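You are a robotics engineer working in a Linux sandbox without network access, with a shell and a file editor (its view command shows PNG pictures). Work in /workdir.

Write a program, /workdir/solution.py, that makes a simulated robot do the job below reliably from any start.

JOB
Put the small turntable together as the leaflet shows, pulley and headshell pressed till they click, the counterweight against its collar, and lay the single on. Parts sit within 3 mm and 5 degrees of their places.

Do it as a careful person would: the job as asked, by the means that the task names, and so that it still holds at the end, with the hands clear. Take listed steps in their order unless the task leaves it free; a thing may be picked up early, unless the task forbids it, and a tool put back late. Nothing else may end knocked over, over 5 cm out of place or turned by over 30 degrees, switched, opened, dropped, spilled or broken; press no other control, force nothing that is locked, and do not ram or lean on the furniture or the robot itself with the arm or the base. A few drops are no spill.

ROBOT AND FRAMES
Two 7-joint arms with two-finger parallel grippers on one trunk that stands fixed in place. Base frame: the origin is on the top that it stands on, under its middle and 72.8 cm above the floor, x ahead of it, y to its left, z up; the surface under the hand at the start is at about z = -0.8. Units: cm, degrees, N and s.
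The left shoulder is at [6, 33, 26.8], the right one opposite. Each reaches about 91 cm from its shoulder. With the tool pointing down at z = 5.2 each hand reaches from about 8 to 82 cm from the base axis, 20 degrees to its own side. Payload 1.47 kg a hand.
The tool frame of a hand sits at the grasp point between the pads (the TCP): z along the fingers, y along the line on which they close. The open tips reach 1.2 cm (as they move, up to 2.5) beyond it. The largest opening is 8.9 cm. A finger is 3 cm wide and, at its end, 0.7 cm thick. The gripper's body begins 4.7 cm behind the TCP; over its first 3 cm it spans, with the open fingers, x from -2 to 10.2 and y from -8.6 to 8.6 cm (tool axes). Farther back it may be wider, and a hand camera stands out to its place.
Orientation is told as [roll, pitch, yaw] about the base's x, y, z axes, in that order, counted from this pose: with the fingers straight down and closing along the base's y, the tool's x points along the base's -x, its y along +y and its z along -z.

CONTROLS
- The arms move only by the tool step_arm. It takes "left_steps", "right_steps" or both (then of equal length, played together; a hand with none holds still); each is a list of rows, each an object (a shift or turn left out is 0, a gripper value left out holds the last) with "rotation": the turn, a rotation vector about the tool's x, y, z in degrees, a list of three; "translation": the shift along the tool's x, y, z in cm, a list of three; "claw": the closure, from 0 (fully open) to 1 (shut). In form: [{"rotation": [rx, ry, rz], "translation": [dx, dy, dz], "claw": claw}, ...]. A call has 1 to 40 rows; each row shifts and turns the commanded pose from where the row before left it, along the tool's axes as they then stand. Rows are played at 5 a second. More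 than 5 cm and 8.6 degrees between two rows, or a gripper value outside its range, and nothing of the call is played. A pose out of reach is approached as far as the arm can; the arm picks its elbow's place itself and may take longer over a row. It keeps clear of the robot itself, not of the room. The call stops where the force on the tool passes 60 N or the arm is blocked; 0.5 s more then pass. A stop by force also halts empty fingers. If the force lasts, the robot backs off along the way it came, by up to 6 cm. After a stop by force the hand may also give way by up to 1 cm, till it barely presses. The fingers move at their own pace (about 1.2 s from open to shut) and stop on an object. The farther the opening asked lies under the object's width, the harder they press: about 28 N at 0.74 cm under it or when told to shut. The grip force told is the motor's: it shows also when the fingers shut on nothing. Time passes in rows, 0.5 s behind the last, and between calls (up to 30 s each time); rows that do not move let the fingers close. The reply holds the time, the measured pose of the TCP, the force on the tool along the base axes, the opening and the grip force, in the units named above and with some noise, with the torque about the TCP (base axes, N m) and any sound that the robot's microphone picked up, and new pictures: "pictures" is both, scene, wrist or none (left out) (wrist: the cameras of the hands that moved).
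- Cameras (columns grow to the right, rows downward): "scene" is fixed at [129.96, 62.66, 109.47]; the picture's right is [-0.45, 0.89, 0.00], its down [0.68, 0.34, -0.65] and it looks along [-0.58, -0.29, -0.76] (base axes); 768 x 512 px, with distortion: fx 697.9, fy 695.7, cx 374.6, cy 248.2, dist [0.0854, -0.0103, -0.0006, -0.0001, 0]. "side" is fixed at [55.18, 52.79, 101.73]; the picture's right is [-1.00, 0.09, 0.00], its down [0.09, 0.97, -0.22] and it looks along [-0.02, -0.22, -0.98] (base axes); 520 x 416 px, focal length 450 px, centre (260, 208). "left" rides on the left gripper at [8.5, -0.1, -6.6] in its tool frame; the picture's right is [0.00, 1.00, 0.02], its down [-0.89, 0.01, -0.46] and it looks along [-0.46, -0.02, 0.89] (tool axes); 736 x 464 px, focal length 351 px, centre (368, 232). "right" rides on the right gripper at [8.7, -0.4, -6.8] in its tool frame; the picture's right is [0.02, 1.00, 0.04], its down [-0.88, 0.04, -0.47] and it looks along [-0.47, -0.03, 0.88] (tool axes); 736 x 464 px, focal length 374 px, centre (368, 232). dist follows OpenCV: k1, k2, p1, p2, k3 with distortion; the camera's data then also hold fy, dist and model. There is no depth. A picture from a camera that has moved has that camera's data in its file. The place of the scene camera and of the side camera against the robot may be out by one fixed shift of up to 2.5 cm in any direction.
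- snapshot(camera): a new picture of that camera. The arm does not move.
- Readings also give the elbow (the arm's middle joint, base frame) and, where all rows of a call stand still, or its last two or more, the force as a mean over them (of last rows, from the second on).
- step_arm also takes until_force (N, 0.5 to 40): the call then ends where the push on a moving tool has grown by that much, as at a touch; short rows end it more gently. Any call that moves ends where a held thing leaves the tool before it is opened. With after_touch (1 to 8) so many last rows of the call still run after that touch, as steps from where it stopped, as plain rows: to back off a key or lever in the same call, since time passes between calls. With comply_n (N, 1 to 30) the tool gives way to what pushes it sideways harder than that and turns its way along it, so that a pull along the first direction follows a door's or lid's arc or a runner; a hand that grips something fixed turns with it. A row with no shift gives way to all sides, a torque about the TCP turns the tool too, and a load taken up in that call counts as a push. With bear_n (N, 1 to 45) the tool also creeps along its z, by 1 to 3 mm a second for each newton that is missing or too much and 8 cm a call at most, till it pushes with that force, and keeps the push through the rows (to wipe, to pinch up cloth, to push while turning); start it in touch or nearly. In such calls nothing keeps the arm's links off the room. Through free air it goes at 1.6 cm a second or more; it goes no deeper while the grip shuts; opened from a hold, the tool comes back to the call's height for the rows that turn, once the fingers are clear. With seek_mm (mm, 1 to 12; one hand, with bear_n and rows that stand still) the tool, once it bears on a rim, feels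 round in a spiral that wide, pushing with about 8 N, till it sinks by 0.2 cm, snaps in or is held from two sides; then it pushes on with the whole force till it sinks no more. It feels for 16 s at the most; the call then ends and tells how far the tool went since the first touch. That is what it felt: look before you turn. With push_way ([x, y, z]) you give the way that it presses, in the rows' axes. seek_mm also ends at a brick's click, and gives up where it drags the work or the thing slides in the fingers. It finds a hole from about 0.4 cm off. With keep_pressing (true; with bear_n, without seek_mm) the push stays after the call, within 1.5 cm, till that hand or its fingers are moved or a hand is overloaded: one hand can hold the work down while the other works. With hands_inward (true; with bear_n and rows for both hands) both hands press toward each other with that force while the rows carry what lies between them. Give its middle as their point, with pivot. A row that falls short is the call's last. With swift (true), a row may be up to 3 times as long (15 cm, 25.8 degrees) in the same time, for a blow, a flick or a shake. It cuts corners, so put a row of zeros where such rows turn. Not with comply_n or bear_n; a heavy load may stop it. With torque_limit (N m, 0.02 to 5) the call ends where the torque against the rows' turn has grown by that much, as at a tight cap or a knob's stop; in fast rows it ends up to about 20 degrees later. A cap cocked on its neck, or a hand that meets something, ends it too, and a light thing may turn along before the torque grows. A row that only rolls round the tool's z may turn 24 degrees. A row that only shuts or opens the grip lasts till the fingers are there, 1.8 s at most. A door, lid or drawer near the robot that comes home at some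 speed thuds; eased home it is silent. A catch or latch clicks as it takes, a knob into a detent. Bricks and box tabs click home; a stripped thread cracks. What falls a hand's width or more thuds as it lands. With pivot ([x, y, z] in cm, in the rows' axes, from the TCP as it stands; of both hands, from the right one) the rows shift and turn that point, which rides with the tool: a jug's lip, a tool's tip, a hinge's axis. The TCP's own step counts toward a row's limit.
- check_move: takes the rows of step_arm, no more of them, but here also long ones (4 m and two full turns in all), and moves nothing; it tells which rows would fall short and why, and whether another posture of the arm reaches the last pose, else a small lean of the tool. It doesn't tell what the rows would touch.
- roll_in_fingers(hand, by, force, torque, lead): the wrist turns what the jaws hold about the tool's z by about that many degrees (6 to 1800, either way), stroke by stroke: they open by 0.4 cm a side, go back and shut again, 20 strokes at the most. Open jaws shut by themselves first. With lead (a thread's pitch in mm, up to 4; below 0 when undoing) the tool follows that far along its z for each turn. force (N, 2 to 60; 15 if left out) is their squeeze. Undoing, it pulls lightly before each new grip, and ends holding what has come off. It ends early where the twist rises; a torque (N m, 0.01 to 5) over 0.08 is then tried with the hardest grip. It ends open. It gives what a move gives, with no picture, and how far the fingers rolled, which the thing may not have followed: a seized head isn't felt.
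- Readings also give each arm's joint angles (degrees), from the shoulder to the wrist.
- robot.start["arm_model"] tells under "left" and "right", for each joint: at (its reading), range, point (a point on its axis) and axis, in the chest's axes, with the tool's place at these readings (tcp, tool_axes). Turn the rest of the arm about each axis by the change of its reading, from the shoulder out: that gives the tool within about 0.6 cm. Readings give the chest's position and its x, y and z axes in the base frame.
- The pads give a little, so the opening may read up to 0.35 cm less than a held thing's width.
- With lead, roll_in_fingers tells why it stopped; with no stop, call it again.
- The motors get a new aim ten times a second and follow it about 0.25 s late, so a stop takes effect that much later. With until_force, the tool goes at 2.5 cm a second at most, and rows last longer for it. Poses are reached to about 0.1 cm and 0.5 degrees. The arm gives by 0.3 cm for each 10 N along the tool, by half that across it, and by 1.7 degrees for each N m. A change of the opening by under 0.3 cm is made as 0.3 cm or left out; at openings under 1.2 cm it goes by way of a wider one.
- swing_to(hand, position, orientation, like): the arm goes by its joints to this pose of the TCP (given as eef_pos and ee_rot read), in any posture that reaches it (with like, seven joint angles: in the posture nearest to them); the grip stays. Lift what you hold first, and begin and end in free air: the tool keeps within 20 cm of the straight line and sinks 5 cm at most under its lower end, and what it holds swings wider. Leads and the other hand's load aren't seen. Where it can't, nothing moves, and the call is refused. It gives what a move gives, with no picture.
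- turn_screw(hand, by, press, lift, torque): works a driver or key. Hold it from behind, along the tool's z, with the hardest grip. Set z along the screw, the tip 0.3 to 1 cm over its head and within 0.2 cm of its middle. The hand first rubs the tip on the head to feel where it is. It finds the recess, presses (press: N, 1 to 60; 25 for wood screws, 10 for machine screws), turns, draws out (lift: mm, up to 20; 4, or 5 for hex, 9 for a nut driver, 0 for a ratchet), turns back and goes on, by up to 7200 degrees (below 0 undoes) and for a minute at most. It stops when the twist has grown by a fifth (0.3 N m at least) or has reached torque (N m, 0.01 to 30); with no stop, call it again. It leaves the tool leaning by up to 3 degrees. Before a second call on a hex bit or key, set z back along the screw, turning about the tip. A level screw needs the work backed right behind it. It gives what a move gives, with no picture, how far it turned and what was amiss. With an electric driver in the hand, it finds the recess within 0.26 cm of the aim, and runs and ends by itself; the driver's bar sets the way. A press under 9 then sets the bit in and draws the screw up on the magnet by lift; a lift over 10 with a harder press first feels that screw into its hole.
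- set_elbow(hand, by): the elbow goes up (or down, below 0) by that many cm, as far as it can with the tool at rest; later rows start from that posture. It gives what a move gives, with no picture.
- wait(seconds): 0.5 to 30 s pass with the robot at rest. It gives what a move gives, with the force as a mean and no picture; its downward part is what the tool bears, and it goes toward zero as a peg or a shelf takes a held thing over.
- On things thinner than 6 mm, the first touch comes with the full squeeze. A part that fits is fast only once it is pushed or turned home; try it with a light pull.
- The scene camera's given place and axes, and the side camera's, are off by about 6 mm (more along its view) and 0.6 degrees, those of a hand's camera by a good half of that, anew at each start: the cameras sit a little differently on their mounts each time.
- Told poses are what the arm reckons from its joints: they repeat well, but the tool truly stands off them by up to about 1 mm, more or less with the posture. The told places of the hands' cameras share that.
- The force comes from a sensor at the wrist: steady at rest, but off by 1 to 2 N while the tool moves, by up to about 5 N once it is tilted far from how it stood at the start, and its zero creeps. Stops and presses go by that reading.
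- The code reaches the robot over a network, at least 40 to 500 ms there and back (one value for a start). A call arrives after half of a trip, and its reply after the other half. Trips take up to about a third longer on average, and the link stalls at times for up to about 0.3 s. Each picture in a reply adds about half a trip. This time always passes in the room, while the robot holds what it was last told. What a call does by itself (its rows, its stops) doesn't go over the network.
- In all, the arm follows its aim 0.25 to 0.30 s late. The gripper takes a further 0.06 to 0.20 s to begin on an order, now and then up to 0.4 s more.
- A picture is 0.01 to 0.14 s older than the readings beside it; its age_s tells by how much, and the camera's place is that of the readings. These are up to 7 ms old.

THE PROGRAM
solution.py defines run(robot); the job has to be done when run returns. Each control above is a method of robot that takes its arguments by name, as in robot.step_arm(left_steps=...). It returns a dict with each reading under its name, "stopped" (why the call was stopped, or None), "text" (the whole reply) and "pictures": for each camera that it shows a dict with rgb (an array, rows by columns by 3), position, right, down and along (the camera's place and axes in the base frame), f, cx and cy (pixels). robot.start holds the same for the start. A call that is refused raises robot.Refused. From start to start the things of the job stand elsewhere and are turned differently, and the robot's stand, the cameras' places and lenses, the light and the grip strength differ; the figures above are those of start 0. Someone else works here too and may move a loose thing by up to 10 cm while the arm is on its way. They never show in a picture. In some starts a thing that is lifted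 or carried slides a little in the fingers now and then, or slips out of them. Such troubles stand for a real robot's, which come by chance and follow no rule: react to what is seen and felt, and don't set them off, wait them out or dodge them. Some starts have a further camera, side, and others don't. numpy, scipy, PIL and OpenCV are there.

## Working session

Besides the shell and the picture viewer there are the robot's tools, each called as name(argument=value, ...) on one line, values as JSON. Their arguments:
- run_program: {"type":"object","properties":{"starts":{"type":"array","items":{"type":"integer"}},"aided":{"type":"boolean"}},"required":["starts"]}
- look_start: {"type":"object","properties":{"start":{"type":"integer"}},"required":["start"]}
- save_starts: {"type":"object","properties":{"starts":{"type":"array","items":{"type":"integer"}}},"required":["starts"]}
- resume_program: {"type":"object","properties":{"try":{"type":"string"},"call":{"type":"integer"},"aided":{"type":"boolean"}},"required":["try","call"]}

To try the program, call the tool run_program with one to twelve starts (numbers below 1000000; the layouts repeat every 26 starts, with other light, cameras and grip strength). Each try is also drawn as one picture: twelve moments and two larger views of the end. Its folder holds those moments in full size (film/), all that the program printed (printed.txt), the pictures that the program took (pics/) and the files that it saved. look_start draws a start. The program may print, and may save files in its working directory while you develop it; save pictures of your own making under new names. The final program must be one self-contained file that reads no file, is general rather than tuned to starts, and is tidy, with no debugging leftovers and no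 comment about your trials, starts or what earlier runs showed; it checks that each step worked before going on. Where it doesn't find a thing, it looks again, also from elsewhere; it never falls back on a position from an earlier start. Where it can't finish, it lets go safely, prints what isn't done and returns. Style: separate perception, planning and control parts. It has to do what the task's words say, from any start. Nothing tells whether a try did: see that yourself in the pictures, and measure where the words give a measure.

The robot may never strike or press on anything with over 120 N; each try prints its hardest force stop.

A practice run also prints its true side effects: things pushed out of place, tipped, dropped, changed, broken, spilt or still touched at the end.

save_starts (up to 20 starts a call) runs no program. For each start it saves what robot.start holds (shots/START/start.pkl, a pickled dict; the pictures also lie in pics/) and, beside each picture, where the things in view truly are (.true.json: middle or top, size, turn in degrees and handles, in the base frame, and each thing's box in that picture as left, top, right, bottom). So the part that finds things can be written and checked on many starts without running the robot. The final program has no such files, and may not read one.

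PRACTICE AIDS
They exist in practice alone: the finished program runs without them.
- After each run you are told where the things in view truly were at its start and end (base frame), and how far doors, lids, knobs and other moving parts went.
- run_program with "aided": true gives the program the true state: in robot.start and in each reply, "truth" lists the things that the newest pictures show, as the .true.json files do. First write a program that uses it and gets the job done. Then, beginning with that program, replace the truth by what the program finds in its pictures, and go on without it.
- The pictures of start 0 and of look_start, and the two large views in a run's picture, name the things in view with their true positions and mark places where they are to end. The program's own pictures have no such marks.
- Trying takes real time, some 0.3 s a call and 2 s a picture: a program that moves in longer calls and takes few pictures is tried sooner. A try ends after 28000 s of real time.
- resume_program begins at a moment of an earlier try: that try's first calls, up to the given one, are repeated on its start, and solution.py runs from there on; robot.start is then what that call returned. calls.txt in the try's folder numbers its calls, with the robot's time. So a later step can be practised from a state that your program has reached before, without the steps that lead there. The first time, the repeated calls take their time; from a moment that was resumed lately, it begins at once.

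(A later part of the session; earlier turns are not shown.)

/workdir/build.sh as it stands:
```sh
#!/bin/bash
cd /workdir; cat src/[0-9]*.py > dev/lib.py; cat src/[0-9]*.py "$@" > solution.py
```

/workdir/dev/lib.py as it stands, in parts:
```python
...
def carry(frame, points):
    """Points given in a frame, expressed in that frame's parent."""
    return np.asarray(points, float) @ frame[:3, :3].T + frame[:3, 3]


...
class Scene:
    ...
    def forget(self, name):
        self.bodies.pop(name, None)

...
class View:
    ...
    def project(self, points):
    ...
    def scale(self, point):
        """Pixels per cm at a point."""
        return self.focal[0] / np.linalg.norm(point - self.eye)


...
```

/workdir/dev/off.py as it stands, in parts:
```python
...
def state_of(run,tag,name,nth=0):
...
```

```bash
cd /workdir && cat src/34_layout.py src/42_views.py src/45_grasps.py src/47_handling.py; cat dev/dbg.py dev/hook.py
```

```text
PARTS = ("platter", "single", "tone arm", "hub", "adaptor", "headshell", "idler", "counterweight",
         "pulley")
STANDS = {"platter": shift(PLATTER_STAND), "single": shift(SINGLE_STAND),
          "tone arm": shift(ARM_STAND) @ turn(Z, 90)}


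def find_plinth(assembly, views, centre, reach, freedom):
    """The plinth with what it carries; None if the views do not show it."""
    rough, _ = match_from_above(assembly, DECK, views, centre, reach, 0.5, range(0, 360, 4))
    guesses = [fit(rough.at(rough.frame @ turn(Z, flip)), views, freedom, (), FAR[1:])
               for flip in (0, 180)]
    supports = [edge_support(guess, views) for guess in guesses]
    return guesses[np.argmax(supports)] if max(supports) > LIKELY else None


def confirmed(body, views, known, freedom=FREE):
    """The loose part fitted anew near its pose; None if the views do not show it there."""
    body = squared(best_fit(body, views, freedom, known)[0], views, known)
    return body if belief(body, views, known) > LIKELY else None


def find_disc(name, views, known, centre, reach):
    """A disc near the centre, at whichever height the views agree on it."""
    matches = [match_from_above(model(name, pose()), 0.5, views, centre * (1, 1, 0) + height * Z,
                                reach, 0.5, [0]) for height in range(0, 12, 2)]
    rough, _ = max(matches, key=lambda match: match[1])
    return confirmed(fit(rough, views, FREE, known, FAR[:2]), views, known)


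def find_layout(views, centre):
    """The board, the plinth and the parts on stands; this also calibrates the views' camera."""
    calibrate_by_texture(views)
    board, _ = find_board(views, centre, 20)
    plinth = find_plinth(model("plinth", pose()), views, board.position, 25, LEVEL)
    if plinth is None:
        return [board]
    deck = np.concatenate([main_colours(plinth, view) for view in views])
    views[0].mount.deck = np.median(hues(deck), axis=0)
    board = board.at(shift((plinth.position - board.position) * Z) @ board.frame)
    board = fit(board, views, (2, 2, 0.1, 0, 0, 5), [plinth], FAR[1:])
    parts = [confirmed(model(name, board.frame @ stand), views, [board, plinth], LEVEL)
             for name, stand in STANDS.items()]
    return calibrate_by_edges(views, [board, plinth, *filter(None, parts)], LEVEL)


def review(scene, names, views, centre, reach):
    """Checks the named parts that the views show, and searches near the centre for missing ones.

    The first is forgotten if it is not found; the others then still count as being in the way.
    """
    before = [scene[name] for name in names[1:] if name in scene]
    for name in names:
        near = nearest_views(views, scene[name].middle) if name in scene else []
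        if len(near) > 1:
            body = confirmed(scene[name], near, scene.others())
            scene.put(body) if body else scene.forget(name)
    for name in names:
        if name not in scene:
            search = find_small_part if name in ATTITUDES else find_disc
            scene.put(*filter(None, [search(name, views, scene.others(), centre, reach)]))
    scene.put(*(body for body in before if body.name not in scene))


def cheapest(options, further_cost):
    """The best option of (cost, option) pairs, or None, and its cost with the further one added."""
    best, best_cost = None, np.inf
    for cost, option in sorted(options, key=lambda pair: pair[0]):
        if cost > best_cost - 0.1:
            break
        cost += further_cost(option)
        if cost < best_cost:
            best, best_cost = option, cost
    return best, best_cost


def aimed(camera, tool, target, distance, raised=8):
    """The tool shifted till its camera sees the target, some degrees over the picture's middle."""
    return shift(target - carry(tool @ camera @ turn(X, raised), distance * Z)) @ tool


def pose_cost(chain, obstacles, poses, opening):
    """How awkward it is for the hand to pass through the poses."""
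    crowding = obstacles.crowding(hand_skin(opening), poses)
    joints = chain.posture(poses[0]) if crowding < np.inf else None
    if joints is None:
        return np.inf
    return crowding + chain.trace(poses, joints) + (joints[6] / 200) ** 2


def plan_viewpoint(chain, camera, obstacles, target, distance, side, lean):
    """A tool pose that looks at the target, as near to the wished side and lean as is easy."""
    outward = np.cross(target - chain.shoulder, Z)
    options = [((swing / 45) ** 2 + (tilt / 30) ** 2,
                aimed(camera, turn(outward, tilt) @ tool_pose(ORIGIN, side + swing, lean),
                      target, distance))
               for swing, tilt in product(range(-180, 180, 30), range(-30, 61, 15))]
    return cheapest(options, lambda tool: 3 * pose_cost(chain, obstacles, [tool], MAX_OPENING))[0]


def plan_close_look(chain, camera, obstacles, riders, tool, part):
    """A pose, turned like the tool, from which the camera looks past the fingers at the part."""

    def effort(goal):
        joints = chain.posture(goal)
        if joints is None or obstacles.gaps(carry(goal, riders), 2).min() < 2:
            return np.inf
        return chain.strain(joints)

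    distance = 15 + min(part.extent, 6)
    options = [(farther / 5 + (19 - raised) / 10,
                aimed(camera, tool, part.middle, distance + farther, raised))
               for farther, raised in product((0, 3, 6, 10), (19, 10, 0))]
    options += [(4 + height / 5, shift(height * Z) @ tool) for height in (5, 8, 12)]
    return cheapest(options, effort)[0]


def plan_lookout(chain, camera, joints, obstacles, eye, target):
    """A tool pose whose camera watches the target from a point, at any roll."""
    facing = shift(eye) @ aligning(Z, target - eye)

    def effort(tool):
        cost = pose_cost(chain, obstacles, [tool], MAX_OPENING)
        return cost if cost == np.inf else cost + np.abs(chain.posture(tool) - joints).sum() / 200

    return cheapest([(0, facing @ turn(Z, roll) @ turn(X, -8) @ inverse(camera))
                     for roll in range(0, 360, 15)], effort)[0]


@dataclass(eq=False)
class Grasp:
    """The tool's pose in a part's frame, the part's width there and how awkward it is."""

    tool: np.ndarray
    width: float
    cost: float = 0.0
    play: float = 1.2

    def dearer(self, cost, **changes):
        return replace(self, cost=self.cost + cost, **changes)

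    @property
    def opening(self):
        return self.width + self.play

    def path(self, part):
        """The tool's poses from a few cm off to the grip."""
        return [part.frame @ self.tool @ shift(-back * Z) for back in (3, 1.2, 0)]


@dataclass(eq=False)
class Scoop(Grasp):
    """A grasp of a disc's rim.

    The lower finger slips under the rim at a slant, tips the disc up and advances under it.
    """

    slant: float = 35.0
    tipping: np.ndarray = None
    advance: float = 0.0

    def path(self, part):
        entry = turn(Y, self.slant, -part.extent * X) @ shift((self.play / 2 - 0.2) * Z)
        entry, tipped = (part.frame @ frame @ self.tool @ shift(-self.advance * Z)
                         for frame in (entry, self.tipping))
        return [entry @ shift(-4 * Z), entry, between(entry, tipped, 0.2),
                *(tool @ shift(self.advance * Z) for tool in (between(entry, tipped, 0.5), tipped))]


def pinch(point, camera_side, lean, width, floor, aside=None):
    """A grasp round a point from above whose lowest finger corner comes down to floor."""
    tilt = np.radians(lean)
    aside = np.clip(lean / 30, -0.8, 0.8) if aside is None else aside
    depth = (point[2] - floor - 1.5 * abs(np.sin(tilt)) + aside * np.sin(tilt)) / np.cos(tilt)
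    depth = min(depth, 2.0)
    tool = tool_pose(point, camera_side, lean) @ shift((-aside, 0, depth - tip_reach(width)))
    return Grasp(tool, width, (lean / 30) ** 2 + 4 * max(0.45 - depth, 0))


def with_narrow(grasps):
    """The grasps, and the same with the fingers barely open, for tight places."""
    return [*grasps, *(grasp.dearer(2.5, play=0.6) for grasp in grasps)]


def round_grasps(width, middle, floor, leans=(0, -12, -22, -32, 15)):
    """Grasps across a round part at a height, also with the part near either edge of the pads."""
    return with_narrow([*(pinch(middle * Z, 0, lean, width, floor) for lean in leans),
                        *(pinch(middle * Z, 0, 0, width, floor, aside).dearer(3)
                          for aside in (-0.8, 0.8))])


def hub_grasps():
    """Grasps across its disc or, failing that, its spindle."""
    leans = (0, -12, -22, -32, -45, 15, 30, 45)
    return [*round_grasps(5.2, HUB_HEIGHT / 2, -0.7, leans),
            *(pinch(3.0 * Z, 0, lean, 0.7, HUB_HEIGHT + 0.25).dearer(5) for lean in leans)]


def tone_arm_grasps():
    """Grasps across its pivot or, should it lie on its side, aslant across its stub."""
    stub = TUBE + (COLLAR_FACE - 1.7) * X
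    aslant = [(pinch(stub, side, 0, 0.7, stub[2] - 0.32), turn(X, roll, stub))
              for side, roll in product((0, 180), (0, -30, 30, -52, 52))]
    return [*(pinch(1.9 * Z, 0, lean, 2.2, 0.4) for lean in (0, -10, -20, -30, 15)),
            *(grasp.dearer(8, tool=roll @ grasp.tool, play=0.6) for grasp, roll in aslant)]


def counterweight_grasps():
    """Grasps across its round side with the face that leads, -z, at the fingers' edge."""
    grasps = [(pinch(ORIGIN, 0, lean, 2.4, floor, 0.45 + lean / 20), cost)
              for floor, cost in ((-0.53, 2), (-0.95, 0)) for lean in (0, -15, -30, 15)]
    return with_narrow([grasp.dearer(cost, tool=turn(Y, 90) @ grasp.tool) for grasp, cost in grasps])


def headshell_grasps():
    """Grasps across its plate, preferably with the camera over the socket."""
    return with_narrow([pinch(1.2 * X + 0.2 * Z, side, lean, 1.6, -1.0, lean / 60).dearer(cost)
                        for side, cost in ((180, 0), (0, 2)) for lean in (0, -15, -30, -42, 15)])


def rim_grasps(radius, thickness, bite, play):
    """The fingers over and under the rim of a disc that lies on a stand or leans on something."""
    grip = np.array([bite - radius - tip_reach(thickness), 0, thickness / 2])
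    ways = ((0, 35, 15, STAND_RADIUS), (5, 42, 22, STAND_RADIUS), (4, 22, 7, radius), (4, 8, 0, 0))
    return [Scoop(pose(np.column_stack([up * Y, up * Z, X]), grip), thickness, cost, play, slant,
                  turn(Y, tipping, hinge * X), bite - 2)
            for up in (1, -1) for cost, slant, tipping, hinge in ways]


@dataclass(eq=False)
class Fitting:
    """How one part goes on: onto what, where there, which way (own axes) and how far.

    Tilt is how it stands in its seat when it is let go, and slack how far the fingers then open.
    A part that clicks home has a button: where shut fingertips stand to press it.
    """

    name: str
    carrier: str
    seat: np.ndarray
    way: np.ndarray
    travel: float
    grasps: list
    spin_step: int = 15
    reversible: bool = False
    button: tuple = ()
    snug: bool = False
    tilt: np.ndarray = field(default_factory=pose)
    slack: float = 1.0

    @property
    def is_disc(self):
        return isinstance(self.grasps[0], Scoop)

    @property
    def goes_down(self):
        return self.seat[2, :3] @ self.way < -0.5

    @property
    def spins(self):
        return [turn(Z, angle) for angle in range(0, 360, self.spin_step)]

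    @property
    def span(self):
        """The middle, direction and length of the line across which it is pinched to turn it over."""
        if self.name == "headshell":
            return HEADSHELL_NOSE / 2 * X, X, HEADSHELL_NOSE
        return model(self.name, pose()).middle, Y, self.grasps[0].width

    def seated(self, scene):
        return model(self.name, scene[self.carrier].frame @ self.seat)

    def direction(self, scene):
        return self.seated(scene).frame[:3, :3] @ self.way

    def shortfall(self, scene, part):
        """How far the part has still to go into its seat, and how far it lies beside the way."""
        offset, way = self.seated(scene).position - part.position, self.direction(scene)
        return offset @ way, np.linalg.norm(np.cross(offset, way))

    def tool_at(self, scene, spin, held, gap):
        """The tool's pose when the part, held at a pose in the tool, is a gap short of its seat."""
        return self.seated(scene).frame @ spin @ shift(-gap * self.way) @ self.tilt @ inverse(held)


FITTINGS = (
    Fitting("pulley", "plinth", shift(MOTOR), -Z, 1.0, round_grasps(1.4, 0.7, 0.25),
            button=(0, 0, 1.4)),
    Fitting("idler", "plinth", shift(IDLER_POST), -Z, 1.1, round_grasps(3.0, 0.5, 0.13)),
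    Fitting("hub", "plinth", shift(BEARING), -Z, SHAFT_LENGTH, hub_grasps()),
    Fitting("platter", "hub", shift(HUB_HEIGHT * Z), -Z, SPINDLE_TOP - HUB_HEIGHT,
            rim_grasps(7.5, PLATTER_HEIGHT, 2.7, 2.0), spin_step=5),
    Fitting("tone arm", "plinth", shift(ARM_POST) @ turn(Z, -90), -Z, 1.9,
            tone_arm_grasps(), spin_step=360),
    Fitting("counterweight", "tone arm", shift(TUBE + (COLLAR_FACE - 0.8) * X) @ turn(Y, -90), -Z,
            COLLAR_FACE - STUB_END, counterweight_grasps(), reversible=True),
    Fitting("headshell", "tone arm", shift(TUBE + TUBE_END * X), -X, PLUG_END - TUBE_END,
            headshell_grasps(), spin_step=360, button=(HEADSHELL_NOSE + 1.5, 0, -0.5)),
    Fitting("adaptor", "hub", shift((HUB_HEIGHT + PLATTER_HEIGHT) * Z), -Z, 1.1,
            round_grasps(3.7, 0.7, 0.2)),
    Fitting("single", "adaptor", pose(), -Z, 1.2, rim_grasps(8.75, 0.18, 2.0, 1.8), spin_step=5,
            tilt=turn(Y, 4.6, 7.5 * X), slack=0.5, snug=True),
)


def slant_cost(tool):
    return (angle_between(tool[:3, 2], -Z) / 60) ** 2


def plan_placing(chain, obstacles, scene, fitting, held, width):
    """How to spin the part, held at a pose in the tool, in its seat, and what that costs."""

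    def effort(spin):
        path = [fitting.tool_at(scene, spin, held, gap) for gap in (fitting.travel + 1, 1, 0)]
        path.append(path[-1] @ shift(-4 * Z))
        return pose_cost(chain, obstacles, path, width + fitting.slack)

    return cheapest([(slant_cost(fitting.tool_at(scene, spin, held, 0)), spin)
                     for spin in fitting.spins], effort)


def twins(fitting, part):
    """The part in all the frames in which it looks the same."""
    frame = part.frame
    if part.is_round:
        frame = frame @ turn(Z, heading(frame[2, :3]))
    flips = [turn(X, 180, part.solids[0].frame[:3, 3])] if fitting.reversible else []
    return [part.at(frame @ flip @ spin) for flip in [pose(), *flips] for spin in fitting.spins]


def grasp_cost(chain, obstacles, part, grasp):
    """How awkward it is to take the part so. It is judged a little above where it seems to lie."""
    sunk = -obstacles.gaps(carry(part.frame, skin(part.solids)), 1).min()
    path = [shift(np.clip(sunk + 0.05, 0, 0.25) * Z) @ tool for tool in grasp.path(part)]
    crowding = obstacles.crowding(hand_skin(grasp.width), path[-1:])
    if crowding == np.inf:
        return np.inf
    return crowding / 3 + pose_cost(chain, obstacles, path, grasp.opening)


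def plan_picking(chain, obstacles, scene, fitting):
    """The twin of the part and the grasp that serve best both to take it and to fit it."""

    @lru_cache(maxsize=None)
    def placing_cost(grasp):
        return plan_placing(chain, obstacles, scene, fitting, inverse(grasp.tool), grasp.width)[1]

    def effort(option):
        cost = grasp_cost(chain, obstacles, *option)
        return cost if cost == np.inf else cost + placing_cost(option[1])

    return cheapest([(grasp.cost + slant_cost(part.frame @ grasp.tool), (part, grasp))
                     for part in twins(fitting, scene[fitting.name]) for grasp in fitting.grasps],
                    effort)[0]


def free_spots(board, known):
    """The few places on the board that have most room round them."""

    def clutter(spot):
        points = level_grid(spot, 6, 1).reshape(-1, 3)
        raised = floor_under(points, known)[0] > spot[2] + 0.2
        return (raised @ np.exp(-np.linalg.norm(points - spot, axis=1) / 2)
                + np.linalg.norm(spot - board.position) / 50)

    return sorted(carry(board.frame, list(product(range(-24, 25, 4), (4, 8, 11), [0]))),
                  key=clutter)[:4]


def turning_grasps(fitting, part):
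    """Pinches about a level line across the part: a change of lean then turns it over."""
    middle, across, width = fitting.span
    middle = carry(part.frame, middle)
    lines = [twin.frame[:3, :3] @ across for twin in twins(fitting, part)]
    sides = {round(heading(line) + side) % 360 for line in lines if abs(line[2]) < 0.2
             for side in (90, 270)}
    for side, lean, aside in product(sides, (-55, -35, -15, 0, 12, 22), (-0.8, 0, 0.8)):
        grasp = pinch(middle, side, lean, width, lowest(part) + 0.12, aside)
        if carry(inverse(grasp.tool), middle)[2] < tip_reach(width) - 0.2:
            yield from with_narrow([replace(grasp, tool=inverse(part.frame) @ grasp.tool)])


def plan_turning(chain, obstacles, scene, fitting):
    """A grasp of a part that lies amiss, and a tool pose that lays it down better, in the open."""
    if fitting.is_disc:
        return None
    part = scene[fitting.name]
    spots = free_spots(scene["board"], scene.others(part.name))

    def laying(grasp, lean, spot=ORIGIN, side=0):
        tool = tool_pose(ORIGIN, side, lean)
        turned = part.at(tool @ inverse(grasp.tool))
        bottom = min(lowest(turned), carry(tool, hand_skin(grasp.width))[:, 2].min())
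        move = shift(spot - (*turned.middle[:2], bottom - 0.3))
        return move @ tool, turned.at(move @ turned.frame)

    def shortcoming(grasp, lean):
        turned = laying(grasp, lean)[1]
        amiss = abs(angle_between(turned.up, Z) - angle_between(fitting.seat[:3, 2], Z))
        return grasp.cost + amiss / 5 + 3 * lowest(turned)

    @lru_cache(maxsize=None)
    def place(grasp, lean):
        return cheapest([(rank, laying(grasp, lean, spot, side)[0])
                         for rank, spot in enumerate(spots) for side in range(0, 360, 30)],
                        lambda tool: pose_cost(chain, obstacles, [tool], grasp.opening))

    def effort(option):
        cost = grasp_cost(chain, obstacles, part, option[0])
        return cost if cost == np.inf else (cost + place(*option)[1]) / 4

    options = [min(((shortcoming(grasp, lean), (grasp, lean)) for lean in (-60, -45, -20, 0, 22)),
                   key=lambda pair: pair[0]) for grasp in turning_grasps(fitting, part)]
    best, _ = cheapest(options, effort)
    return best and (best[0], place(*best)[0])


def plan_upright(chain, obstacles, tool, point):
    """A pose, turned as little from the tool's as is easy, with shut fingertips at a point."""
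    options = [((swing / 90) ** 2, tool_pose(point + tip_reach(0) * Z, heading(tool[:3, 0]) + swing))
               for swing in range(-180, 180, 20)]
    return cheapest(options, lambda goal: pose_cost(chain, obstacles, [goal], 0))[0]


def plan_steadying(chain, obstacles, plinth, other_links):
    """A pose in which shut fingers bear on the deck, with the arm well clear of the other one.

    Near the tone arm is best, as a push along it then has little leverage to turn the plinth.
    """

    def effort(tool):
        path = [tool @ shift(-back * Z) for back in (1.5, 6, 12)]
        cost = pose_cost(chain, obstacles, path, 0)
        if cost == np.inf:
            return cost
        joints = chain.posture(path[0])
        links = np.concatenate([chain.links(chain.solve(goal, joints)) for goal in path])
        room = min(obstacles.gaps(links, 20).min() - chain.LINK_RADIUS,
                   cdist(links, other_links).min() - 2 * chain.LINK_RADIUS)
        return cost + 20 / room ** 2 if room > 1 else np.inf

    options = []
    spots = [(x, side * y, DECK) for x, y in ((-9, 8), (-4, 8.8), (2.5, 8), (5, 7.5))
             for side in (-1, 1)]
    for spot, side in product(spots, range(0, 360, 30)):
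        for lean, way in [(0, 0), *product((15, 33), range(0, 360, 45))]:
            tool = turn(toward(way), lean) @ tool_pose(tip_reach(0) * Z, side)
            options.append(((lean / 25) ** 2 + ((ARM_POST[0] - spot[0]) / 10) ** 4,
                            shift(carry(plinth.frame, spot)) @ tool))
    return cheapest(options, effort)[0]


# ---- dev helpers
import pickle, time
np.set_printoptions(precision=2,suppress=True,linewidth=200)
NAMES={'turntable plinth':'plinth','idler wheel':'idler','platter hub':'hub','teal platter':'platter','tone arm':'tone arm','counterweight':'counterweight','centre adaptor':'adaptor','vinyl single':'single','motor pulley':'pulley','headshell':'headshell','red work board':'board'}
def from_truth(things):
    B={}
    for t in things:
        n=NAMES.get(t['name'])
        if not n: continue
        c=np.array(t['centre']);y=t['yaw']
        B[n]=model(n,shift(c)@{'plinth':turn(Z,y)@shift(-4.9*Z),'idler':shift(-.5*Z),'hub':shift(-1.1*Z),'platter':shift(-.5*Z),'tone arm':turn(Z,y-90)@shift((-4,0,-1.5)),'counterweight':turn(Z,y)@turn(X,90),
          'adaptor':shift(-.7*Z),'single':shift(-.09*Z),'pulley':shift(-.7*Z),'headshell':turn(Z,y-90)@shift((-2.1,-.7,.17)),'board':turn(Z,y+180)@shift(-2.37*Z)}[n])
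    return B
LOGF=None
def log(*a):
    global LOGF
    if LOGF is None: LOGF=open('log.txt','w')
    print(*a,file=LOGF,flush=True)
class Spy:
    def __init__(s,r): s._r=r;s.start=r.start;s.Refused=r.Refused;s.n=0;s.truth={t['name']:t for t in r.start.get('truth') or []};s.last=None
    def __getattr__(s,k):
        f=getattr(s._r,k)
        def g(**kw):
            s.n+=1;o=f(**kw);s.last=o
            for t in o.get('truth') or []:
                p=s.truth.get(t['name']);s.truth[t['name']]=t
                if p and 'centre' in t and (np.linalg.norm(np.subtract(p['centre'],t['centre']))>.25): log('  ~',NAMES.get(t['name'],t['name']),p['centre'],'->',t['centre'],t.get('yaw'),t.get('tilt'))
            if 'left_eef_pos' in o:
                h='right' if 'right_steps' in kw or kw.get('hand')=='right' else 'left'
                ex=[l for l in o['text'].split('\n') if not l.startswith(('left_','right_','chest','clock','right joints allow','left joints allow','truth'))]
                opts={a:b for a,b in kw.items() if a not in('left_steps','right_steps','hand','position','orientation','like','push_way')}
                log(f"  #{s.n} {o['clock']} {h[0]} {k[:5]} {len(kw.get(h+'_steps',[]))} {opts or ''} p{o[h+'_eef_pos']} r{o[h+'_ee_rot']} F{o[h+'_contact_force']} w{o[h+'_width']} q{[round(x) for x in o[h+'_joint angles']]}".replace(', ',','),' | '.join(ex))
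            else: log(f"  #{s.n} snap {kw.get('camera')} v{len(VIEWLOG)}")
            return o
        return g
VIEWLOG=[]
_vi=View.__init__
def _vinit(s,picture,mount,fingers=()):
    _vi(s,picture,mount,fingers);s.index=len(VIEWLOG);VIEWLOG.append((picture,s))
View.__init__=_vinit
def dump_views(extra=None):
    pickle.dump(([({**p,'rgb':cv2.imencode('.png',np.ascontiguousarray(p['rgb']))[1]},v.mount.correction,[(f.name,f.frame,round(2*abs(f.solids[0].frame[1,3])-.65,1),len(f.solids)) for f in v.fingers]) for p,v in VIEWLOG],extra),open('log.pkl','wb'))
# ---- dev hooks: log what the program decides
import traceback
SPY=None;STATES=[]
def centre_of(b):
    c={'hub':1.1*Z,'tone arm':(4,0,1.5),'headshell':(2.1,.7,-.17),'plinth':4.9*Z}.get(b.name)
    return b.middle if c is None else carry(b.frame,c)
def vs(b):
    t=[v for k,v in SPY.truth.items() if NAMES.get(k)==b.name]
    s='%s %s tilt %.1f yaw %.1f'%(b.name,centre_of(b),angle_between(b.up,Z),heading(b.frame[:3,0]))
    return s+(' ERR %s (tilt %s yaw %s)'%(centre_of(b)-t[0]['centre'],t[0].get('tilt'),t[0].get('yaw')) if t else '')
def hook(owner,name,after=None,before=None):
    f=globals()[name] if owner is None else getattr(owner,name)
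    def g(*a,**k):
        if before: log(before(*a,**k))
        t=time.time();r=f(*a,**k)
        if after: log(name+':',after(r,*a,**k),'(%.0fs)'%(time.time()-t) if time.time()-t>3 and owner is None else '')
        return r
    if owner is None: globals()[name]=g
    else: setattr(owner,name,g)
def keep(s,tag):
    STATES.append((SPY.n,tag,s.name,[(b.name,b.frame) for b in s.scene.others()],list(s.scene.assembled),s.arm.held and (s.arm.held.name,s.arm.held.frame),s.arm.aim,s.arm.tool,s.arm.mount.correction,s.arm.mount.deck,s.bench.lookout.mount.correction,s.bench.lookout.tool))
    return '-- %s %s @%d'%(tag,s.name,SPY.n)
hook(Step,'attempt',before=lambda s,n:'==== '+keep(s,'attempt %d'%n))
for m in ('take','turn_over','offer','push_home','let_go','put_back','press_on'): hook(Step,m,before=lambda s,*a,m=m:keep(s,m))
hook(Step,'track_part',lambda r,*a:vs(r))
hook(Step,'measure_load',lambda r,s,*a:'%s | held %s %s'%(vs(s.arm.load()),s.arm.held.middle,s.arm.held.up),lambda s,*a:keep(s,'measure')+' held %s'%s.arm.held.middle)
hook(Step,'to_go',lambda r,*a:'%.2f'%r)
hook(Step,'sits',lambda r,s:'%s %s'%(r,np.round(s.fitting.shortfall(s.scene,s.scene[s.name]),2) if s.name in s.scene else ''))
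_bf,_wf=best_fit,wide_fit
hook(None,'best_fit',lambda r,*a:'%.2f %s'%(r[1],vs(r[0])))
def wide_fit(*a):
    global best_fit
    h,best_fit=best_fit,_bf
    try: return _wf(*a)
    finally: best_fit=h
hook(None,'wide_fit',lambda r,*a:'%.2f %s'%(r[1],vs(r[0])))
hook(Job,'inspect',before=lambda j,v:'==== '+keep(j.steps[-1],'inspect'))
import builtins
def print(*a,**k):
    builtins.print(*a,**k)
    if not k: log('!!',*a)
hook(None,'find_plinth',lambda r,*a:r and vs(r))
hook(None,'find_small_part',lambda r,n,*a:n+' '+str(r and vs(r)))
hook(None,'find_disc',lambda r,n,*a:n+' '+str(r and vs(r)))
hook(None,'plan_picking',lambda r,c,o,s,f:r and 'grasp %d side %.0f cost %.1f'%(f.grasps.index(r[1]) if r[1] in f.grasps else -1,heading((r[0].frame@r[1].tool)[:3,0]),grasp_cost(c,o,*r)))
_run=run
def run(robot):
    global SPY
    SPY=Spy(robot)
    try: _run(SPY)
    except Exception: log(traceback.format_exc());print(traceback.format_exc()[-500:])
    finally: dump_views(STATES)
```

```bash
cd /workdir && ./build.sh dev/dbg.py dev/hook.py; ls; ls runs | tail -30; cat dev/off.py lg.sh ev.sh
```

```text
build.sh
dev
ev.sh
lg.sh
mont.py
ph.py
pics
runs
shots
solution.py
src
start0
tbl.py
013_start0
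013_start3
013_start4
013_start5
013_start6
013_start7
014_start4
015_start4
016_start0
016_start10
016_start2
016_start3
016_start5
016_start7
016_start8
016_start9
017_start0
018_start0
019_start26
019_start27
019_start28
019_start31
019_start35
019_start36
020_start27
021_start27
022_start27
022_start28
022_start31
022_start35
import sys;sys.path.insert(0,'/workdir/dev')
from lib import *
import pickle,json,glob,time
from viz import overlay,fit_dims
from rect import tile,rect
exec(open('/workdir/dev/dbg.py').read().split('VIEWLOG=[]')[0])
STARTS=sorted(int(p.split('/')[-2]) for p in glob.glob('/workdir/shots/*/start.pkl'))
def truth(s):
    T={}
    for f in glob.glob(f'/workdir/shots/{s}/pics/*.true.json'):
        for t in json.load(open(f))['things']: T[t['name']]=t
    return T
def load(s):
    return pickle.load(open(f'/workdir/shots/{s}/start.pkl','rb')),from_truth(truth(s).values())
def views_of(run,mount=None):
    f=glob.glob(f'/workdir/runs/{run}*/log.pkl')[0];V,extra=pickle.load(open(f,'rb'));out=[]
    for p,c,fs in V:
        m=mount or Mount()
        if not mount: m.correction=c
        if not isinstance(p['rgb'],np.ndarray) or p['rgb'].ndim<3: p['rgb']=cv2.imdecode(np.asarray(p['rgb']),1)
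        out.append(View(p,m,[Body(n,hand_solids(o)[:k],fr) if n in('fingers','hand') else model(n,fr) for n,fr,o,k in fs]))
    return out,extra
SURVEYS=(0,27,2,3,31,6,58,7,8,9,11,38)
def survey_of(s):
    m=Mount();raw,_=pickle.load(open(f'/workdir/runs/009_start{s}/log.pkl','rb'))
    V=[View({**p,'rgb':cv2.imdecode(p['rgb'],1)},m,[Body(n,hand_solids(o)[:k],fr) for n,fr,o,k in fs]) for p,c,fs in raw[-9:-1]]
    m.correction,bs=pickle.load(open('/workdir/dev/survey.pkl','rb'))[s];S=Scene();S.put(*[model(*b) for b in bs])
    m.deck=np.median(hues(np.concatenate([main_colours(S["plinth"],v) for v in V])),0);return V,S
def state_of(run,tag,name,nth=0):
    V,ST=views_of(run);st=[s for s in ST if s[1].startswith(tag) and s[2]==name][nth]
    S=Scene();S.put(*[model(n,f) for n,f in st[3] if n!='table']);S.assembled=st[4]
    start=pickle.load(open('/workdir/shots/0/start.pkl','rb'))
    class A: pass
    a=A();a.n=st[0];a.held=st[5] and model(*st[5]);a.aim,a.tool,a.corr,a.deck,a.rcorr,a.rtool=st[6:12]
    a.chain=Chain(start,'left');a.rchain=Chain(start,'right');a.V=V;a.S=S
    a.obst=lambda *ig:Obstacles([*S.others(*ig),Body('hand',hand_solids(8.9),a.rtool),model('leaflet',S['board'].frame)])
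    return a
def why(a,name,part,grasp):
    bodies=[*a.S.others(name),Body('hand',hand_solids(8.9),a.rtool),model('leaflet',a.S['board'].frame)]
    path=grasp.path(part)
    g=min((min(Obstacles([b]).gaps(carry(f,hand_skin(grasp.opening)),2).min() for f in path),b.name) for b in bodies)
    q=a.chain.posture(path[0])
    return '%s %.2f q%s %s'%(g[1],g[0],None if q is None else q.round().astype(int),'' if q is None else round(a.chain.trace(path,q),1))
#!/bin/bash
# lg.sh run from to : compact log excerpt
f=$(ls -d runs/$1*/ | head -1)log.txt
sed -n "/${2:-.}/,/${3:-ZZZ}/p" $f | sed -e 's/ q\[[^]]*\]//' -e 's/; the commanded pose.*//' -e 's/ (left hand): the force on the tool changed by as much as was asked/ F/' -e 's/ l step_//' -e "s/'until_force'/uf/" -e "s/hardest press of base[^|]*|//" -e "s/stops so far: [0-9]*//" | grep -v "snap left\|snap right" | cut -c1-${W:-200}
#!/bin/bash
# ev.sh run pattern before [nth]: lines before an event
W=${W:-170} ./lg.sh $1 | grep -v "^best_fit\|^wide_fit\|^-- measure\|^sits" | awk -v p="$2" -v b=$3 -v n=${4:-1} '{a[NR]=$0} $0~p{c++; if(c==n){for(i=NR-b;i<=NR;i++)print a[i]; exit}}'; echo
```

run_program(starts=[27], aided=true)

```text
start 27: the program ran to its end; ended at 607 s after 340 calls; force stops 0; side effects: none; picture: runs/023_start27/film.png
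truly, at the start (base frame, cm): turntable plinth middle [54.4, 13.3, 5.2], turned -170.0 degrees; idler wheel middle [26.5, 29.2, 0.8], turned 129.0 degrees; platter hub middle [78.4, 32.3, 2.9], turned 0.0 degrees; teal platter middle [30.1, 14.4, 3.0], turned 53.0 degrees; tone arm middle [18.1, 19.2, 4.4], turned 180.0 degrees; counterweight middle [43.5, 29.3, 1.5], turned 180.0 degrees; centre adaptor middle [56.2, 29.6, 1.0], turned 62.0 degrees; vinyl single middle [80.1, 14.1, 2.9], turned 169.0 degrees; motor pulley middle [47.6, 31.4, 1.0], turned -2.0 degrees; headshell middle [33.1, 28.2, 1.4], turned 24.0 degrees; leaflet middle [50.4, -13.3, 12.7], turned 171.0 degrees; red work board middle [54.3, 18.0, 2.7], turned 180.0 degrees
truly, at the end (base frame, cm): turntable plinth middle [54.5, 13.2, 5.2], turned -170.0 degrees; idler wheel middle [60.9, 16.8, 6.7], turned -168.0 degrees; platter hub middle [57.9, 13.8, 7.1], turned 21.0 degrees; teal platter middle [57.9, 13.8, 8.1], turned 101.0 degrees; tone arm middle [45.5, 9.4, 8.6], turned -170.0 degrees; counterweight middle [46.6, 3.1, 9.5], turned -170.0 degrees; centre adaptor middle [57.9, 13.8, 9.3], turned 49.0 degrees; vinyl single middle [58.0, 13.9, 8.7], turned 111.0 degrees; motor pulley middle [62.5, 18.4, 6.6], turned 44.0 degrees; headshell middle [43.1, 18.5, 9.4], turned -170.0 degrees; red work board middle [54.4, 18.0, 2.7], turned 180.0 degrees; leaflet middle [50.4, -13.3, 12.7], turned 171.0 degrees
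platter: the fingers met something
The turntable is put together.
```

```bash
cd /workdir; W=170 ./lg.sh 023_start27 "attempt 0 platter" "attempt 0 tone" | grep -v "^best_fit" | head -90
```

```text
==== -- attempt 0 platter @114
sits: False [-4.96 27.78] 
-- take platter @114
plan_picking: grasp 4 side 139 cost 1.3 (7s)
  #115 210.8 1  p[57.19,13.67,11.51] r[0.7,12.5,-154.7] F[0.3,0.8,-0.4] w3.95 
  #116 215.8 21  p[40.51,20.56,11.27] r[-55.0,-0.2,-40.9] F[-0.2,-0.7,-0.6] w3.95 
  #117 217.1 l swing 0  p[40.43,20.51,11.43] r[-55.1,0.0,-40.9] F[0.3,-0.5,-0.6] w3.95 
track_part: platter [30.08 14.34  2.97] tilt 0.0 yaw -130.7 ERR [-0.02 -0.06 -0.03] (tilt 0 yaw 53.0) 
  #119 218.7 1  p[40.45,20.52,11.41] r[-55.1,0.0,-40.9] F[-0.2,-0.5,-0.4] w2.96 
  #120 220.5 5  p[36.86,22.26,6.13] r[-55.2,0.0,-40.9] F[-0.3,-0.6,-0.5] w2.96 
track_part: platter [30.06 14.34  2.95] tilt 0.0 yaw -130.7 ERR [-0.04 -0.06 -0.05] (tilt 0 yaw 53.0) 
  #122 221.9 1  p[36.89,22.25,6.15] r[-55.1,0.0,-40.9] F[-0.6,-0.8,-0.5] w2.96 
  #123 226.2 23 {uf: 7} p[34.79,19.76,4.45] r[-63.3,-0.3,-40.5] F[0.4,0.1,-1.0] w2.96 stopped in row 18 F
!! platter: the fingers met something
==== -- attempt 1 platter @123
  #124 229.1 11 {uf: 15} p[36.74,22.13,6.97] r[-63.3,-0.3,-40.5] F[-0.2,-0.3,-0.5] w2.96 
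  #125 231.8 l wait 0 {'seconds': 2} p[36.74,22.13,6.97] r[-63.3,-0.3,-40.5] F[-0.5,-0.4,-0.5] w2.96 
  #127 238.3 27  p[35.42,11.1,21.79] r[0.2,-10.4,139.9] F[0.1,0.4,-0.4] w2.96 
  #128 240.4 1  p[35.4,11.12,21.79] r[0.3,-10.2,140.0] F[0.0,0.3,-0.3] w8.87 
  #130 243.0 8  p[30.15,11.21,22.38] r[-8.4,8.4,174.9] F[0.3,0.4,-0.4] w8.87 
  #131 244.5 l swing 0  p[30.14,11.25,22.41] r[-8.4,8.4,174.8] F[0.4,0.8,-0.1] w8.87 
  #132 246.0 4  p[28.38,11.28,22.52] r[-11.4,14.5,-174.0] F[0.6,0.4,0.3] w8.87 
  #134 249.0 10  p[36.19,17.19,21.72] r[-15.1,-7.8,-117.7] F[0.0,0.1,0.0] w8.87 
sits: False [-4.93 27.78] 
-- take platter @135
plan_picking: grasp 4 side 138 cost 1.0 (7s)
  #136 258.7 1  p[36.17,17.16,21.71] r[-15.0,-7.8,-117.8] F[0.1,0.5,-0.2] w3.95 
  #137 262.0 13  p[40.61,20.29,11.47] r[-55.0,0.1,-41.8] F[-0.2,-0.4,-0.3] w3.95 
  #138 263.3 l swing 0  p[40.54,20.3,11.41] r[-54.9,0.1,-41.9] F[-0.3,-0.5,-0.3] w3.95 
track_part: platter [30.05 14.37  2.97] tilt 0.0 yaw -131.9 ERR [-0.05 -0.03 -0.03] (tilt 0 yaw 53.0) 
  #140 264.7 1  p[40.55,20.31,11.49] r[-54.9,0.0,-41.9] F[-0.5,-0.2,-0.5] w2.96 
  #141 266.4 5  p[37.04,22.16,6.11] r[-55.0,0.0,-41.9] F[-0.2,-0.1,-0.2] w2.96 
track_part: platter [30.04 14.35  2.95] tilt 0.0 yaw -131.9 ERR [-0.06 -0.05 -0.05] (tilt 0 yaw 53.0) 
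  #143 267.8 1  p[37.04,22.16,6.11] r[-54.9,0.0,-41.9] F[-0.6,-0.1,-0.5] w2.96 
  ~ platter [30.1, 14.4, 3.0] -> [30.0, 14.2, 3.5] 53.0 10
  #144 273.1 23 {uf: 7} p[34.6,19.4,5.65] r[-74.8,0.0,-41.8] F[-0.2,-0.1,-1.2] w2.96 
  #145 274.6 1  p[34.6,19.38,5.65] r[-74.8,0.0,-41.8] F[-0.1,-0.4,-0.6] w1.01 
  #146 275.9 3  p[34.6,19.38,5.65] r[-74.8,0.0,-41.8] F[-0.1,-0.6,-0.6] w1.01 
  ~ platter [29.9, 14.1, 3.7] -> [29.9, 14.2, 7.7] 53.0 15
  #147 278.0 7  p[34.63,19.45,9.63] r[-74.9,-0.2,-41.8] F[-0.8,-0.3,-2.6] w1.01 
-- offer platter @147
  ~ platter [30.0, 14.2, 7.7] -> [58.0, 14.0, 13.5] 105.0 0
  #149 282.2 12  p[56.73,21.19,13.5] r[-90.1,0.1,10.0] F[-0.2,-0.2,-1.9] w1.01 
-- measure platter @150 held [0.   0.   7.29]
wide_fit: 0.87 platter [57.92 13.97 13.58] tilt 1.4 yaw -80.0 ERR [-0.08 -0.03  0.08] (tilt 0 yaw 105.0) 
measure_load: platter [57.92 13.97 13.58] tilt 1.4 yaw -80.0 ERR [-0.08 -0.03  0.08] (tilt 0 yaw 105.0) | held [ 0.08 -0.06  7.31] [-0.02 -1.   -0.01] 
  ~ platter [58.0, 14.0, 13.5] -> [58.1, 14.1, 10.7] 105.0 1
  #151 284.1 3  p[56.82,21.24,10.84] r[-89.2,-0.9,9.9] F[0.0,0.1,-2.5] w1.01 
-- measure platter @152 held [ 0.08 -0.06  7.31]
wide_fit: 0.90 platter [58.03 14.08 10.79] tilt 0.2 yaw -80.1 ERR [-0.07 -0.02  0.09] (tilt 1 yaw 105.0) 
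measure_load: platter [58.03 14.08 10.79] tilt 0.2 yaw -80.1 ERR [-0.07 -0.02  0.09] (tilt 1 yaw 105.0) | held [ 0.04 -0.06  7.26] [-0.02 -1.   -0.01] 
  ~ platter [58.1, 14.1, 10.7] -> [58.0, 13.9, 10.3] 105.0 1
  #153 285.9 2  p[56.76,21.12,10.39] r[-89.5,-1.0,9.9] F[-0.5,0.2,-2.0] w1.01 
-- push_home platter @153
  #154 287.1 3  p[56.76,21.13,10.41] r[-89.5,-1.0,9.9] F[-0.6,-0.1,-1.9] w1.01 
to_go: 2.49 
  ~ platter [58.0, 13.9, 10.3] -> [58.0, 13.9, 8.2] 104.0 1
  #155 292.7 29 {uf: 4} p[56.78,21.1,8.31] r[-89.7,-0.9,9.4] F[-1.3,-0.7,-1.4] w1.01 stopped in row 24 F
wide_fit: 0.90 platter [57.91 13.94  8.28] tilt 0.3 yaw -80.6 ERR [-0.09  0.04  0.08] (tilt 1 yaw 104.0) 
-- let_go platter @156
  #157 294.4 1  p[56.85,21.17,8.3] r[-89.7,-0.9,9.9] F[0.2,0.3,-0.5] w1.96 
  #158 296.5 7  p[56.11,25.11,8.35] r[-89.6,-0.9,9.9] F[0.0,-0.2,0.0] w1.96 
wide_fit: 0.91 platter [57.91 14.06  7.91] tilt 0.2 yaw -170.0 ERR [ 0.01  0.16 -0.19] (tilt 0 yaw 102.0) 
sits: True [-0.01  0.11] 
==== -- attempt 0 tone arm @159
```

```bash
cd /workdir && cat /tmp/v.py; grep -h "!! VIEWS" runs/02[12]_*/log.txt | cut -c1-260; cat dev/viz.py | head -30; cat dev/e10.py
```

```text
exec(open('/workdir/dev/off.py').read())
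V,ST=views_of(sys.argv[1])
ims=[cv2.resize(np.ascontiguousarray(V[int(i)].rgb if hasattr(V[0],'rgb') else V[int(i)].smooth).astype(np.uint8),(552,348)) for i in sys.argv[2:]]
while len(ims)%2: ims.append(ims[0]*0)
cv2.imwrite('/tmp/v.png',np.vstack([np.hstack(ims[i:i+2]) for i in range(0,len(ims),2)])[...,::-1])
!! VIEWS tone arm 16 [{'name': 'tone arm', 'centre': [20.9, 19.2, 1.2], 'size': [2.2, 3.0, 16.0], 'yaw': -179.0, 'tilt': 101, 'foot_top_z': [-1.9, 4.3]}]
!! VIEWS single 21 [{'name': 'vinyl single', 'centre': [77.0, 10.6, 2.8], 'size': [17.5, 17.5, 0.2], 'yaw': 154.0, 'tilt': 16, 'foot_top_z': [-0.7, 6.2]}]
!! VIEWS headshell 26 [{'name': 'headshell', 'centre': [32.4, 27.6, 1.4], 'size': [3.0, 2.2, 4.2], 'yaw': 49.0, 'tilt': 90, 'foot_top_z': [0.3, 2.5]}]
!! VIEWS platter 16 [{'name': 'teal platter', 'centre': [33.6, 11.0, 2.6], 'size': [15.0, 15.0, 1.0], 'yaw': 67.0, 'tilt': 14, 'foot_top_z': [0.0, 5.2]}]
!! VIEWS tone arm 21 [{'name': 'tone arm', 'centre': [21.6, 19.5, 1.2], 'size': [2.2, 3.0, 16.0], 'yaw': 105.0, 'tilt': 94, 'foot_top_z': [-0.4, 2.8]}]
!! VIEWS single 26 [{'name': 'vinyl single', 'centre': [75.8, 12.6, 2.7], 'size': [17.5, 17.5, 0.2], 'yaw': 154.0, 'tilt': 16, 'foot_top_z': [-0.6, 6.0]}]
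!! VIEWS headshell 31 [{'name': 'headshell', 'centre': [33.3, 27.2, 1.4], 'size': [3.0, 2.2, 4.2], 'yaw': 45.0, 'tilt': 90, 'foot_top_z': [0.3, 2.5]}]
!! VIEWS platter 16 [{'name': 'teal platter', 'centre': [32.6, 14.4, 2.7], 'size': [15.0, 15.0, 1.0], 'yaw': 109.0, 'tilt': 14, 'foot_top_z': [-0.1, 5.5]}]
!! VIEWS tone arm 21 [{'name': 'tone arm', 'centre': [19.9, 22.4, 1.4], 'size': [2.2, 3.0, 16.0], 'yaw': -175.0, 'tilt': 101, 'foot_top_z': [-1.7, 4.4]}]
!! VIEWS single 26 [{'name': 'vinyl single', 'centre': [77.6, 22.6, 3.2], 'size': [17.5, 17.5, 0.2], 'yaw': 16.0, 'tilt': 18, 'foot_top_z': [-0.4, 6.7]}]
!! VIEWS headshell 31 [{'name': 'headshell', 'centre': [43.7, 34.0, 20.0], 'size': [3.0, 2.2, 4.2], 'yaw': 10.0, 'tilt': 99, 'foot_top_z': [18.3, 21.8]}]
!! VIEWS tone arm 18 [{'name': 'tone arm', 'centre': [30.7, 17.8, 1.4], 'size': [2.2, 3.0, 16.0], 'yaw': -84.0, 'tilt': 94, 'foot_top_z': [-0.2, 2.9]}]
!! VIEWS single 23 [{'name': 'vinyl single', 'centre': [80.5, 14.2, 2.8], 'size': [17.5, 17.5, 0.2], 'yaw': -4.0, 'tilt': 15, 'foot_top_z': [0.3, 5.3]}]
!! VIEWS headshell 28 [{'name': 'headshell', 'centre': [41.4, 28.1, 1.6], 'size': [3.0, 2.2, 4.2], 'yaw': 82.0, 'tilt': 90, 'foot_top_z': [0.5, 2.7]}]
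!! VIEWS platter 16 [{'name': 'teal platter', 'centre': [33.1, 14.9, 3.3], 'size': [15.0, 15.0, 1.0], 'yaw': -70.0, 'tilt': 16, 'foot_top_z': [0.0, 6.6]}]
!! VIEWS tone arm 21 [{'name': 'tone arm', 'centre': [25.0, 20.9, 1.5], 'size': [2.2, 3.0, 16.0], 'yaw': -172.0, 'tilt': 99, 'foot_top_z': [-1.5, 4.4]}]
!! VIEWS single 26 [{'name': 'vinyl single', 'centre': [78.8, 10.6, 3.2], 'size': [17.5, 17.5, 0.2], 'yaw': 165.0, 'tilt': 18, 'foot_top_z': [-0.7, 7.0]}]
!! VIEWS headshell 31 [{'name': 'headshell', 'centre': [43.2, 34.3, 20.0], 'size': [3.0, 2.2, 4.2], 'yaw': 11.0, 'tilt': 99, 'foot_top_z': [18.3, 21.8]}]
from lib import *
from rect import tile,rect
import pickle
np.set_printoptions(precision=3,suppress=True,linewidth=200)
def overlay(view,bodies,others=(),centre=None,half=None,out=360,gamma=.8,label=None):
    E=[visible_edges(b,view.eye,[*[o for o in bodies if o is not b],*others,*view.fingers]) for b in bodies]
    P=np.concatenate([e[0] for e in E]);W=np.concatenate([e[2] for e in E]);uv=view.project(P)
    if centre is None:
        s=1.;o=np.zeros(2);size=tuple(int(v) for v in view.size)
    else:
        c=view.project(np.array(centre,float));h=half*view.scale(np.array(centre));s=out/2/h;o=c-h;size=(out,out)
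    im=cv2.warpAffine(np.ascontiguousarray(view.rgb[...,::-1]),np.array([[s,0,-s*o[0]],[0,s,-s*o[1]]]),size,flags=cv2.INTER_CUBIC)
    im=(255*(im/255.)**gamma).astype(np.uint8)
    for p,w in zip((uv-o)*s,W):
        if abs(p).max()<5000: cv2.circle(im,(int(p[0]*8),int(p[1]*8)),7,(0,255,0) if w>.5 else (255,128,0),-1,cv2.LINE_AA,3)
    if label: cv2.putText(im,str(label),(3,14),0,.45,(0,255,255),1)
    return im
def fit_dims(make,x0,items,names=None,reaches=(4,3,2,1.5,1.5),sig=.15):
    """items: list of [frame, views, freedom, others]; joint fit of dimensions and poses"""
    x=np.array(x0,float);n=len(x);sp=np.r_[np.ones(n)*sig,np.concatenate([it[2] for it in items])];tot=np.zeros(len(sp))
    for reach in reaches:
        S=make(*x);Sd=[make(*(x+1e-3*np.eye(n)[k])) for k in range(n)];R=[];O=[];W=[]
        for i,(fr,views,_,others) in enumerate(items):
            for si,s in enumerate(S):
                if not s.traced: continue
                b=Body('x',(s,),fr);rest=Body('r',tuple(t for t in S if t is not s),fr)
                for v in views:
                    e=visible_edges(b,v.eye,[*others,*v.fingers])
                    if len(e[0])==0: continue
                    d,pt=cast(v.eye,unit(e[0]+.02*e[1]-v.eye),[rest]);k=(d>np.linalg.norm(e[0]-v.eye,axis=1)-.12)&~((pt=='black')&(s.paint=='black'))
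def run(robot):
    job=Job(Workbench(robot));b=job.bench;b.find_work(0);a=b.arm
    for n in ('platter','tone arm','single','headshell'):
        s=[s for s in job.steps if s.name==n][0]
        for f in FITTINGS:
            if f.name in('hub','adaptor','tone arm') and n in('platter','single','headshell') and (f.name!='tone arm' or n=='headshell'): b.scene.put(f.seated(b.scene))
        try:
            part=b.scene[n];s.take()
            rng=np.random.default_rng(int(abs(part.position[0])*1000))
            d=unit((s.scene['plinth'].position-part.position)*(1,1,0))*rng.uniform(0,5);d+=Z*rng.uniform(0,4)
            a.move(shift(d)@a.aim);w=a.opening;a.held=None;log('!! DROPPING',n,d)
            a.open_to(w+(1.2 if s.fitting.is_disc else .6))
            a.move(a.aim@shift(-4.5*Z));b.back_off()
            b.look_around(part.middle*(1,1,0)+d*(1,1,0)+3*Z,0);keep(s,'dropped');log('!! VIEWS',n,len(VIEWLOG)-3,[v for k,v in SPY.truth.items() if NAMES.get(k)==n])
            b.scene.put(part.at(shift(d*(1,1,0))@part.frame))
        except Setback as e: log('!!',n,e)
```

```bash
cd /workdir && cat > dev/drops.py <<'E'
exec(open('/workdir/dev/off.py').read())
ARMS=[('021_start27',16,[20.9,19.2,1.2]),('022_start27',21,[21.6,19.5,1.2]),('022_start28',21,[19.9,22.4,1.4]),('022_start31',18,[30.7,17.8,1.4]),('022_start35',21,[25,20.9,1.5]),('020_start27',93,[17.9,19.6,5.3])]
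DISCS=[('021_start27','single',21,[77,10.6,2.8]),('022_start27','platter',16,[33.6,11,2.6]),('022_start27','single',26,[75.8,12.6,2.7]),('022_start28','platter',16,[32.6,14.4,2.7]),('022_start28','single',26,[77.6,22.6,3.2]),('022_start31','single',23,[80.5,14.2,2.8]),('022_start35','platter',16,[33.1,14.9,3.3]),('022_start35','single',26,[78.8,10.6,3.2])]
def case(run,name,i):
    a=state_of(run,'dropped' if not run.startswith('020') else 'attempt 1',name)
    a.views=a.V[i:i+3]
    for v in a.views: v.mount.deck=a.deck
    a.S.forget(name);return a
def centre_of(b):
    c={'hub':1.1*Z,'tone arm':(4,0,1.5),'headshell':(2.1,.7,-.17),'plinth':4.9*Z}.get(b.name)
    return b.middle if c is None else carry(b.frame,c)
def crop(v,c,half,out=300):
    p=v.project(np.array(c,float));h=half*v.scale(np.array(c));s=out/2/h;o=p-h
    return cv2.warpAffine(np.ascontiguousarray(v.rgb[...,::-1]),np.array([[s,0,-s*o[0]],[0,s,-s*o[1]]]),(out,out),flags=cv2.INTER_CUBIC)
E
cat > /tmp/a.py <<'E'
exec(open('/workdir/dev/drops.py').read())
rows=[]
for run,i,c in ARMS:
    a=case(run,'tone arm',i);rows.append(np.vstack([crop(v,c,11,250) for v in a.views]))
cv2.imwrite('/tmp/v.png',np.hstack(rows))
E
python3 /tmp/a.py
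```

```text
(no output)
```

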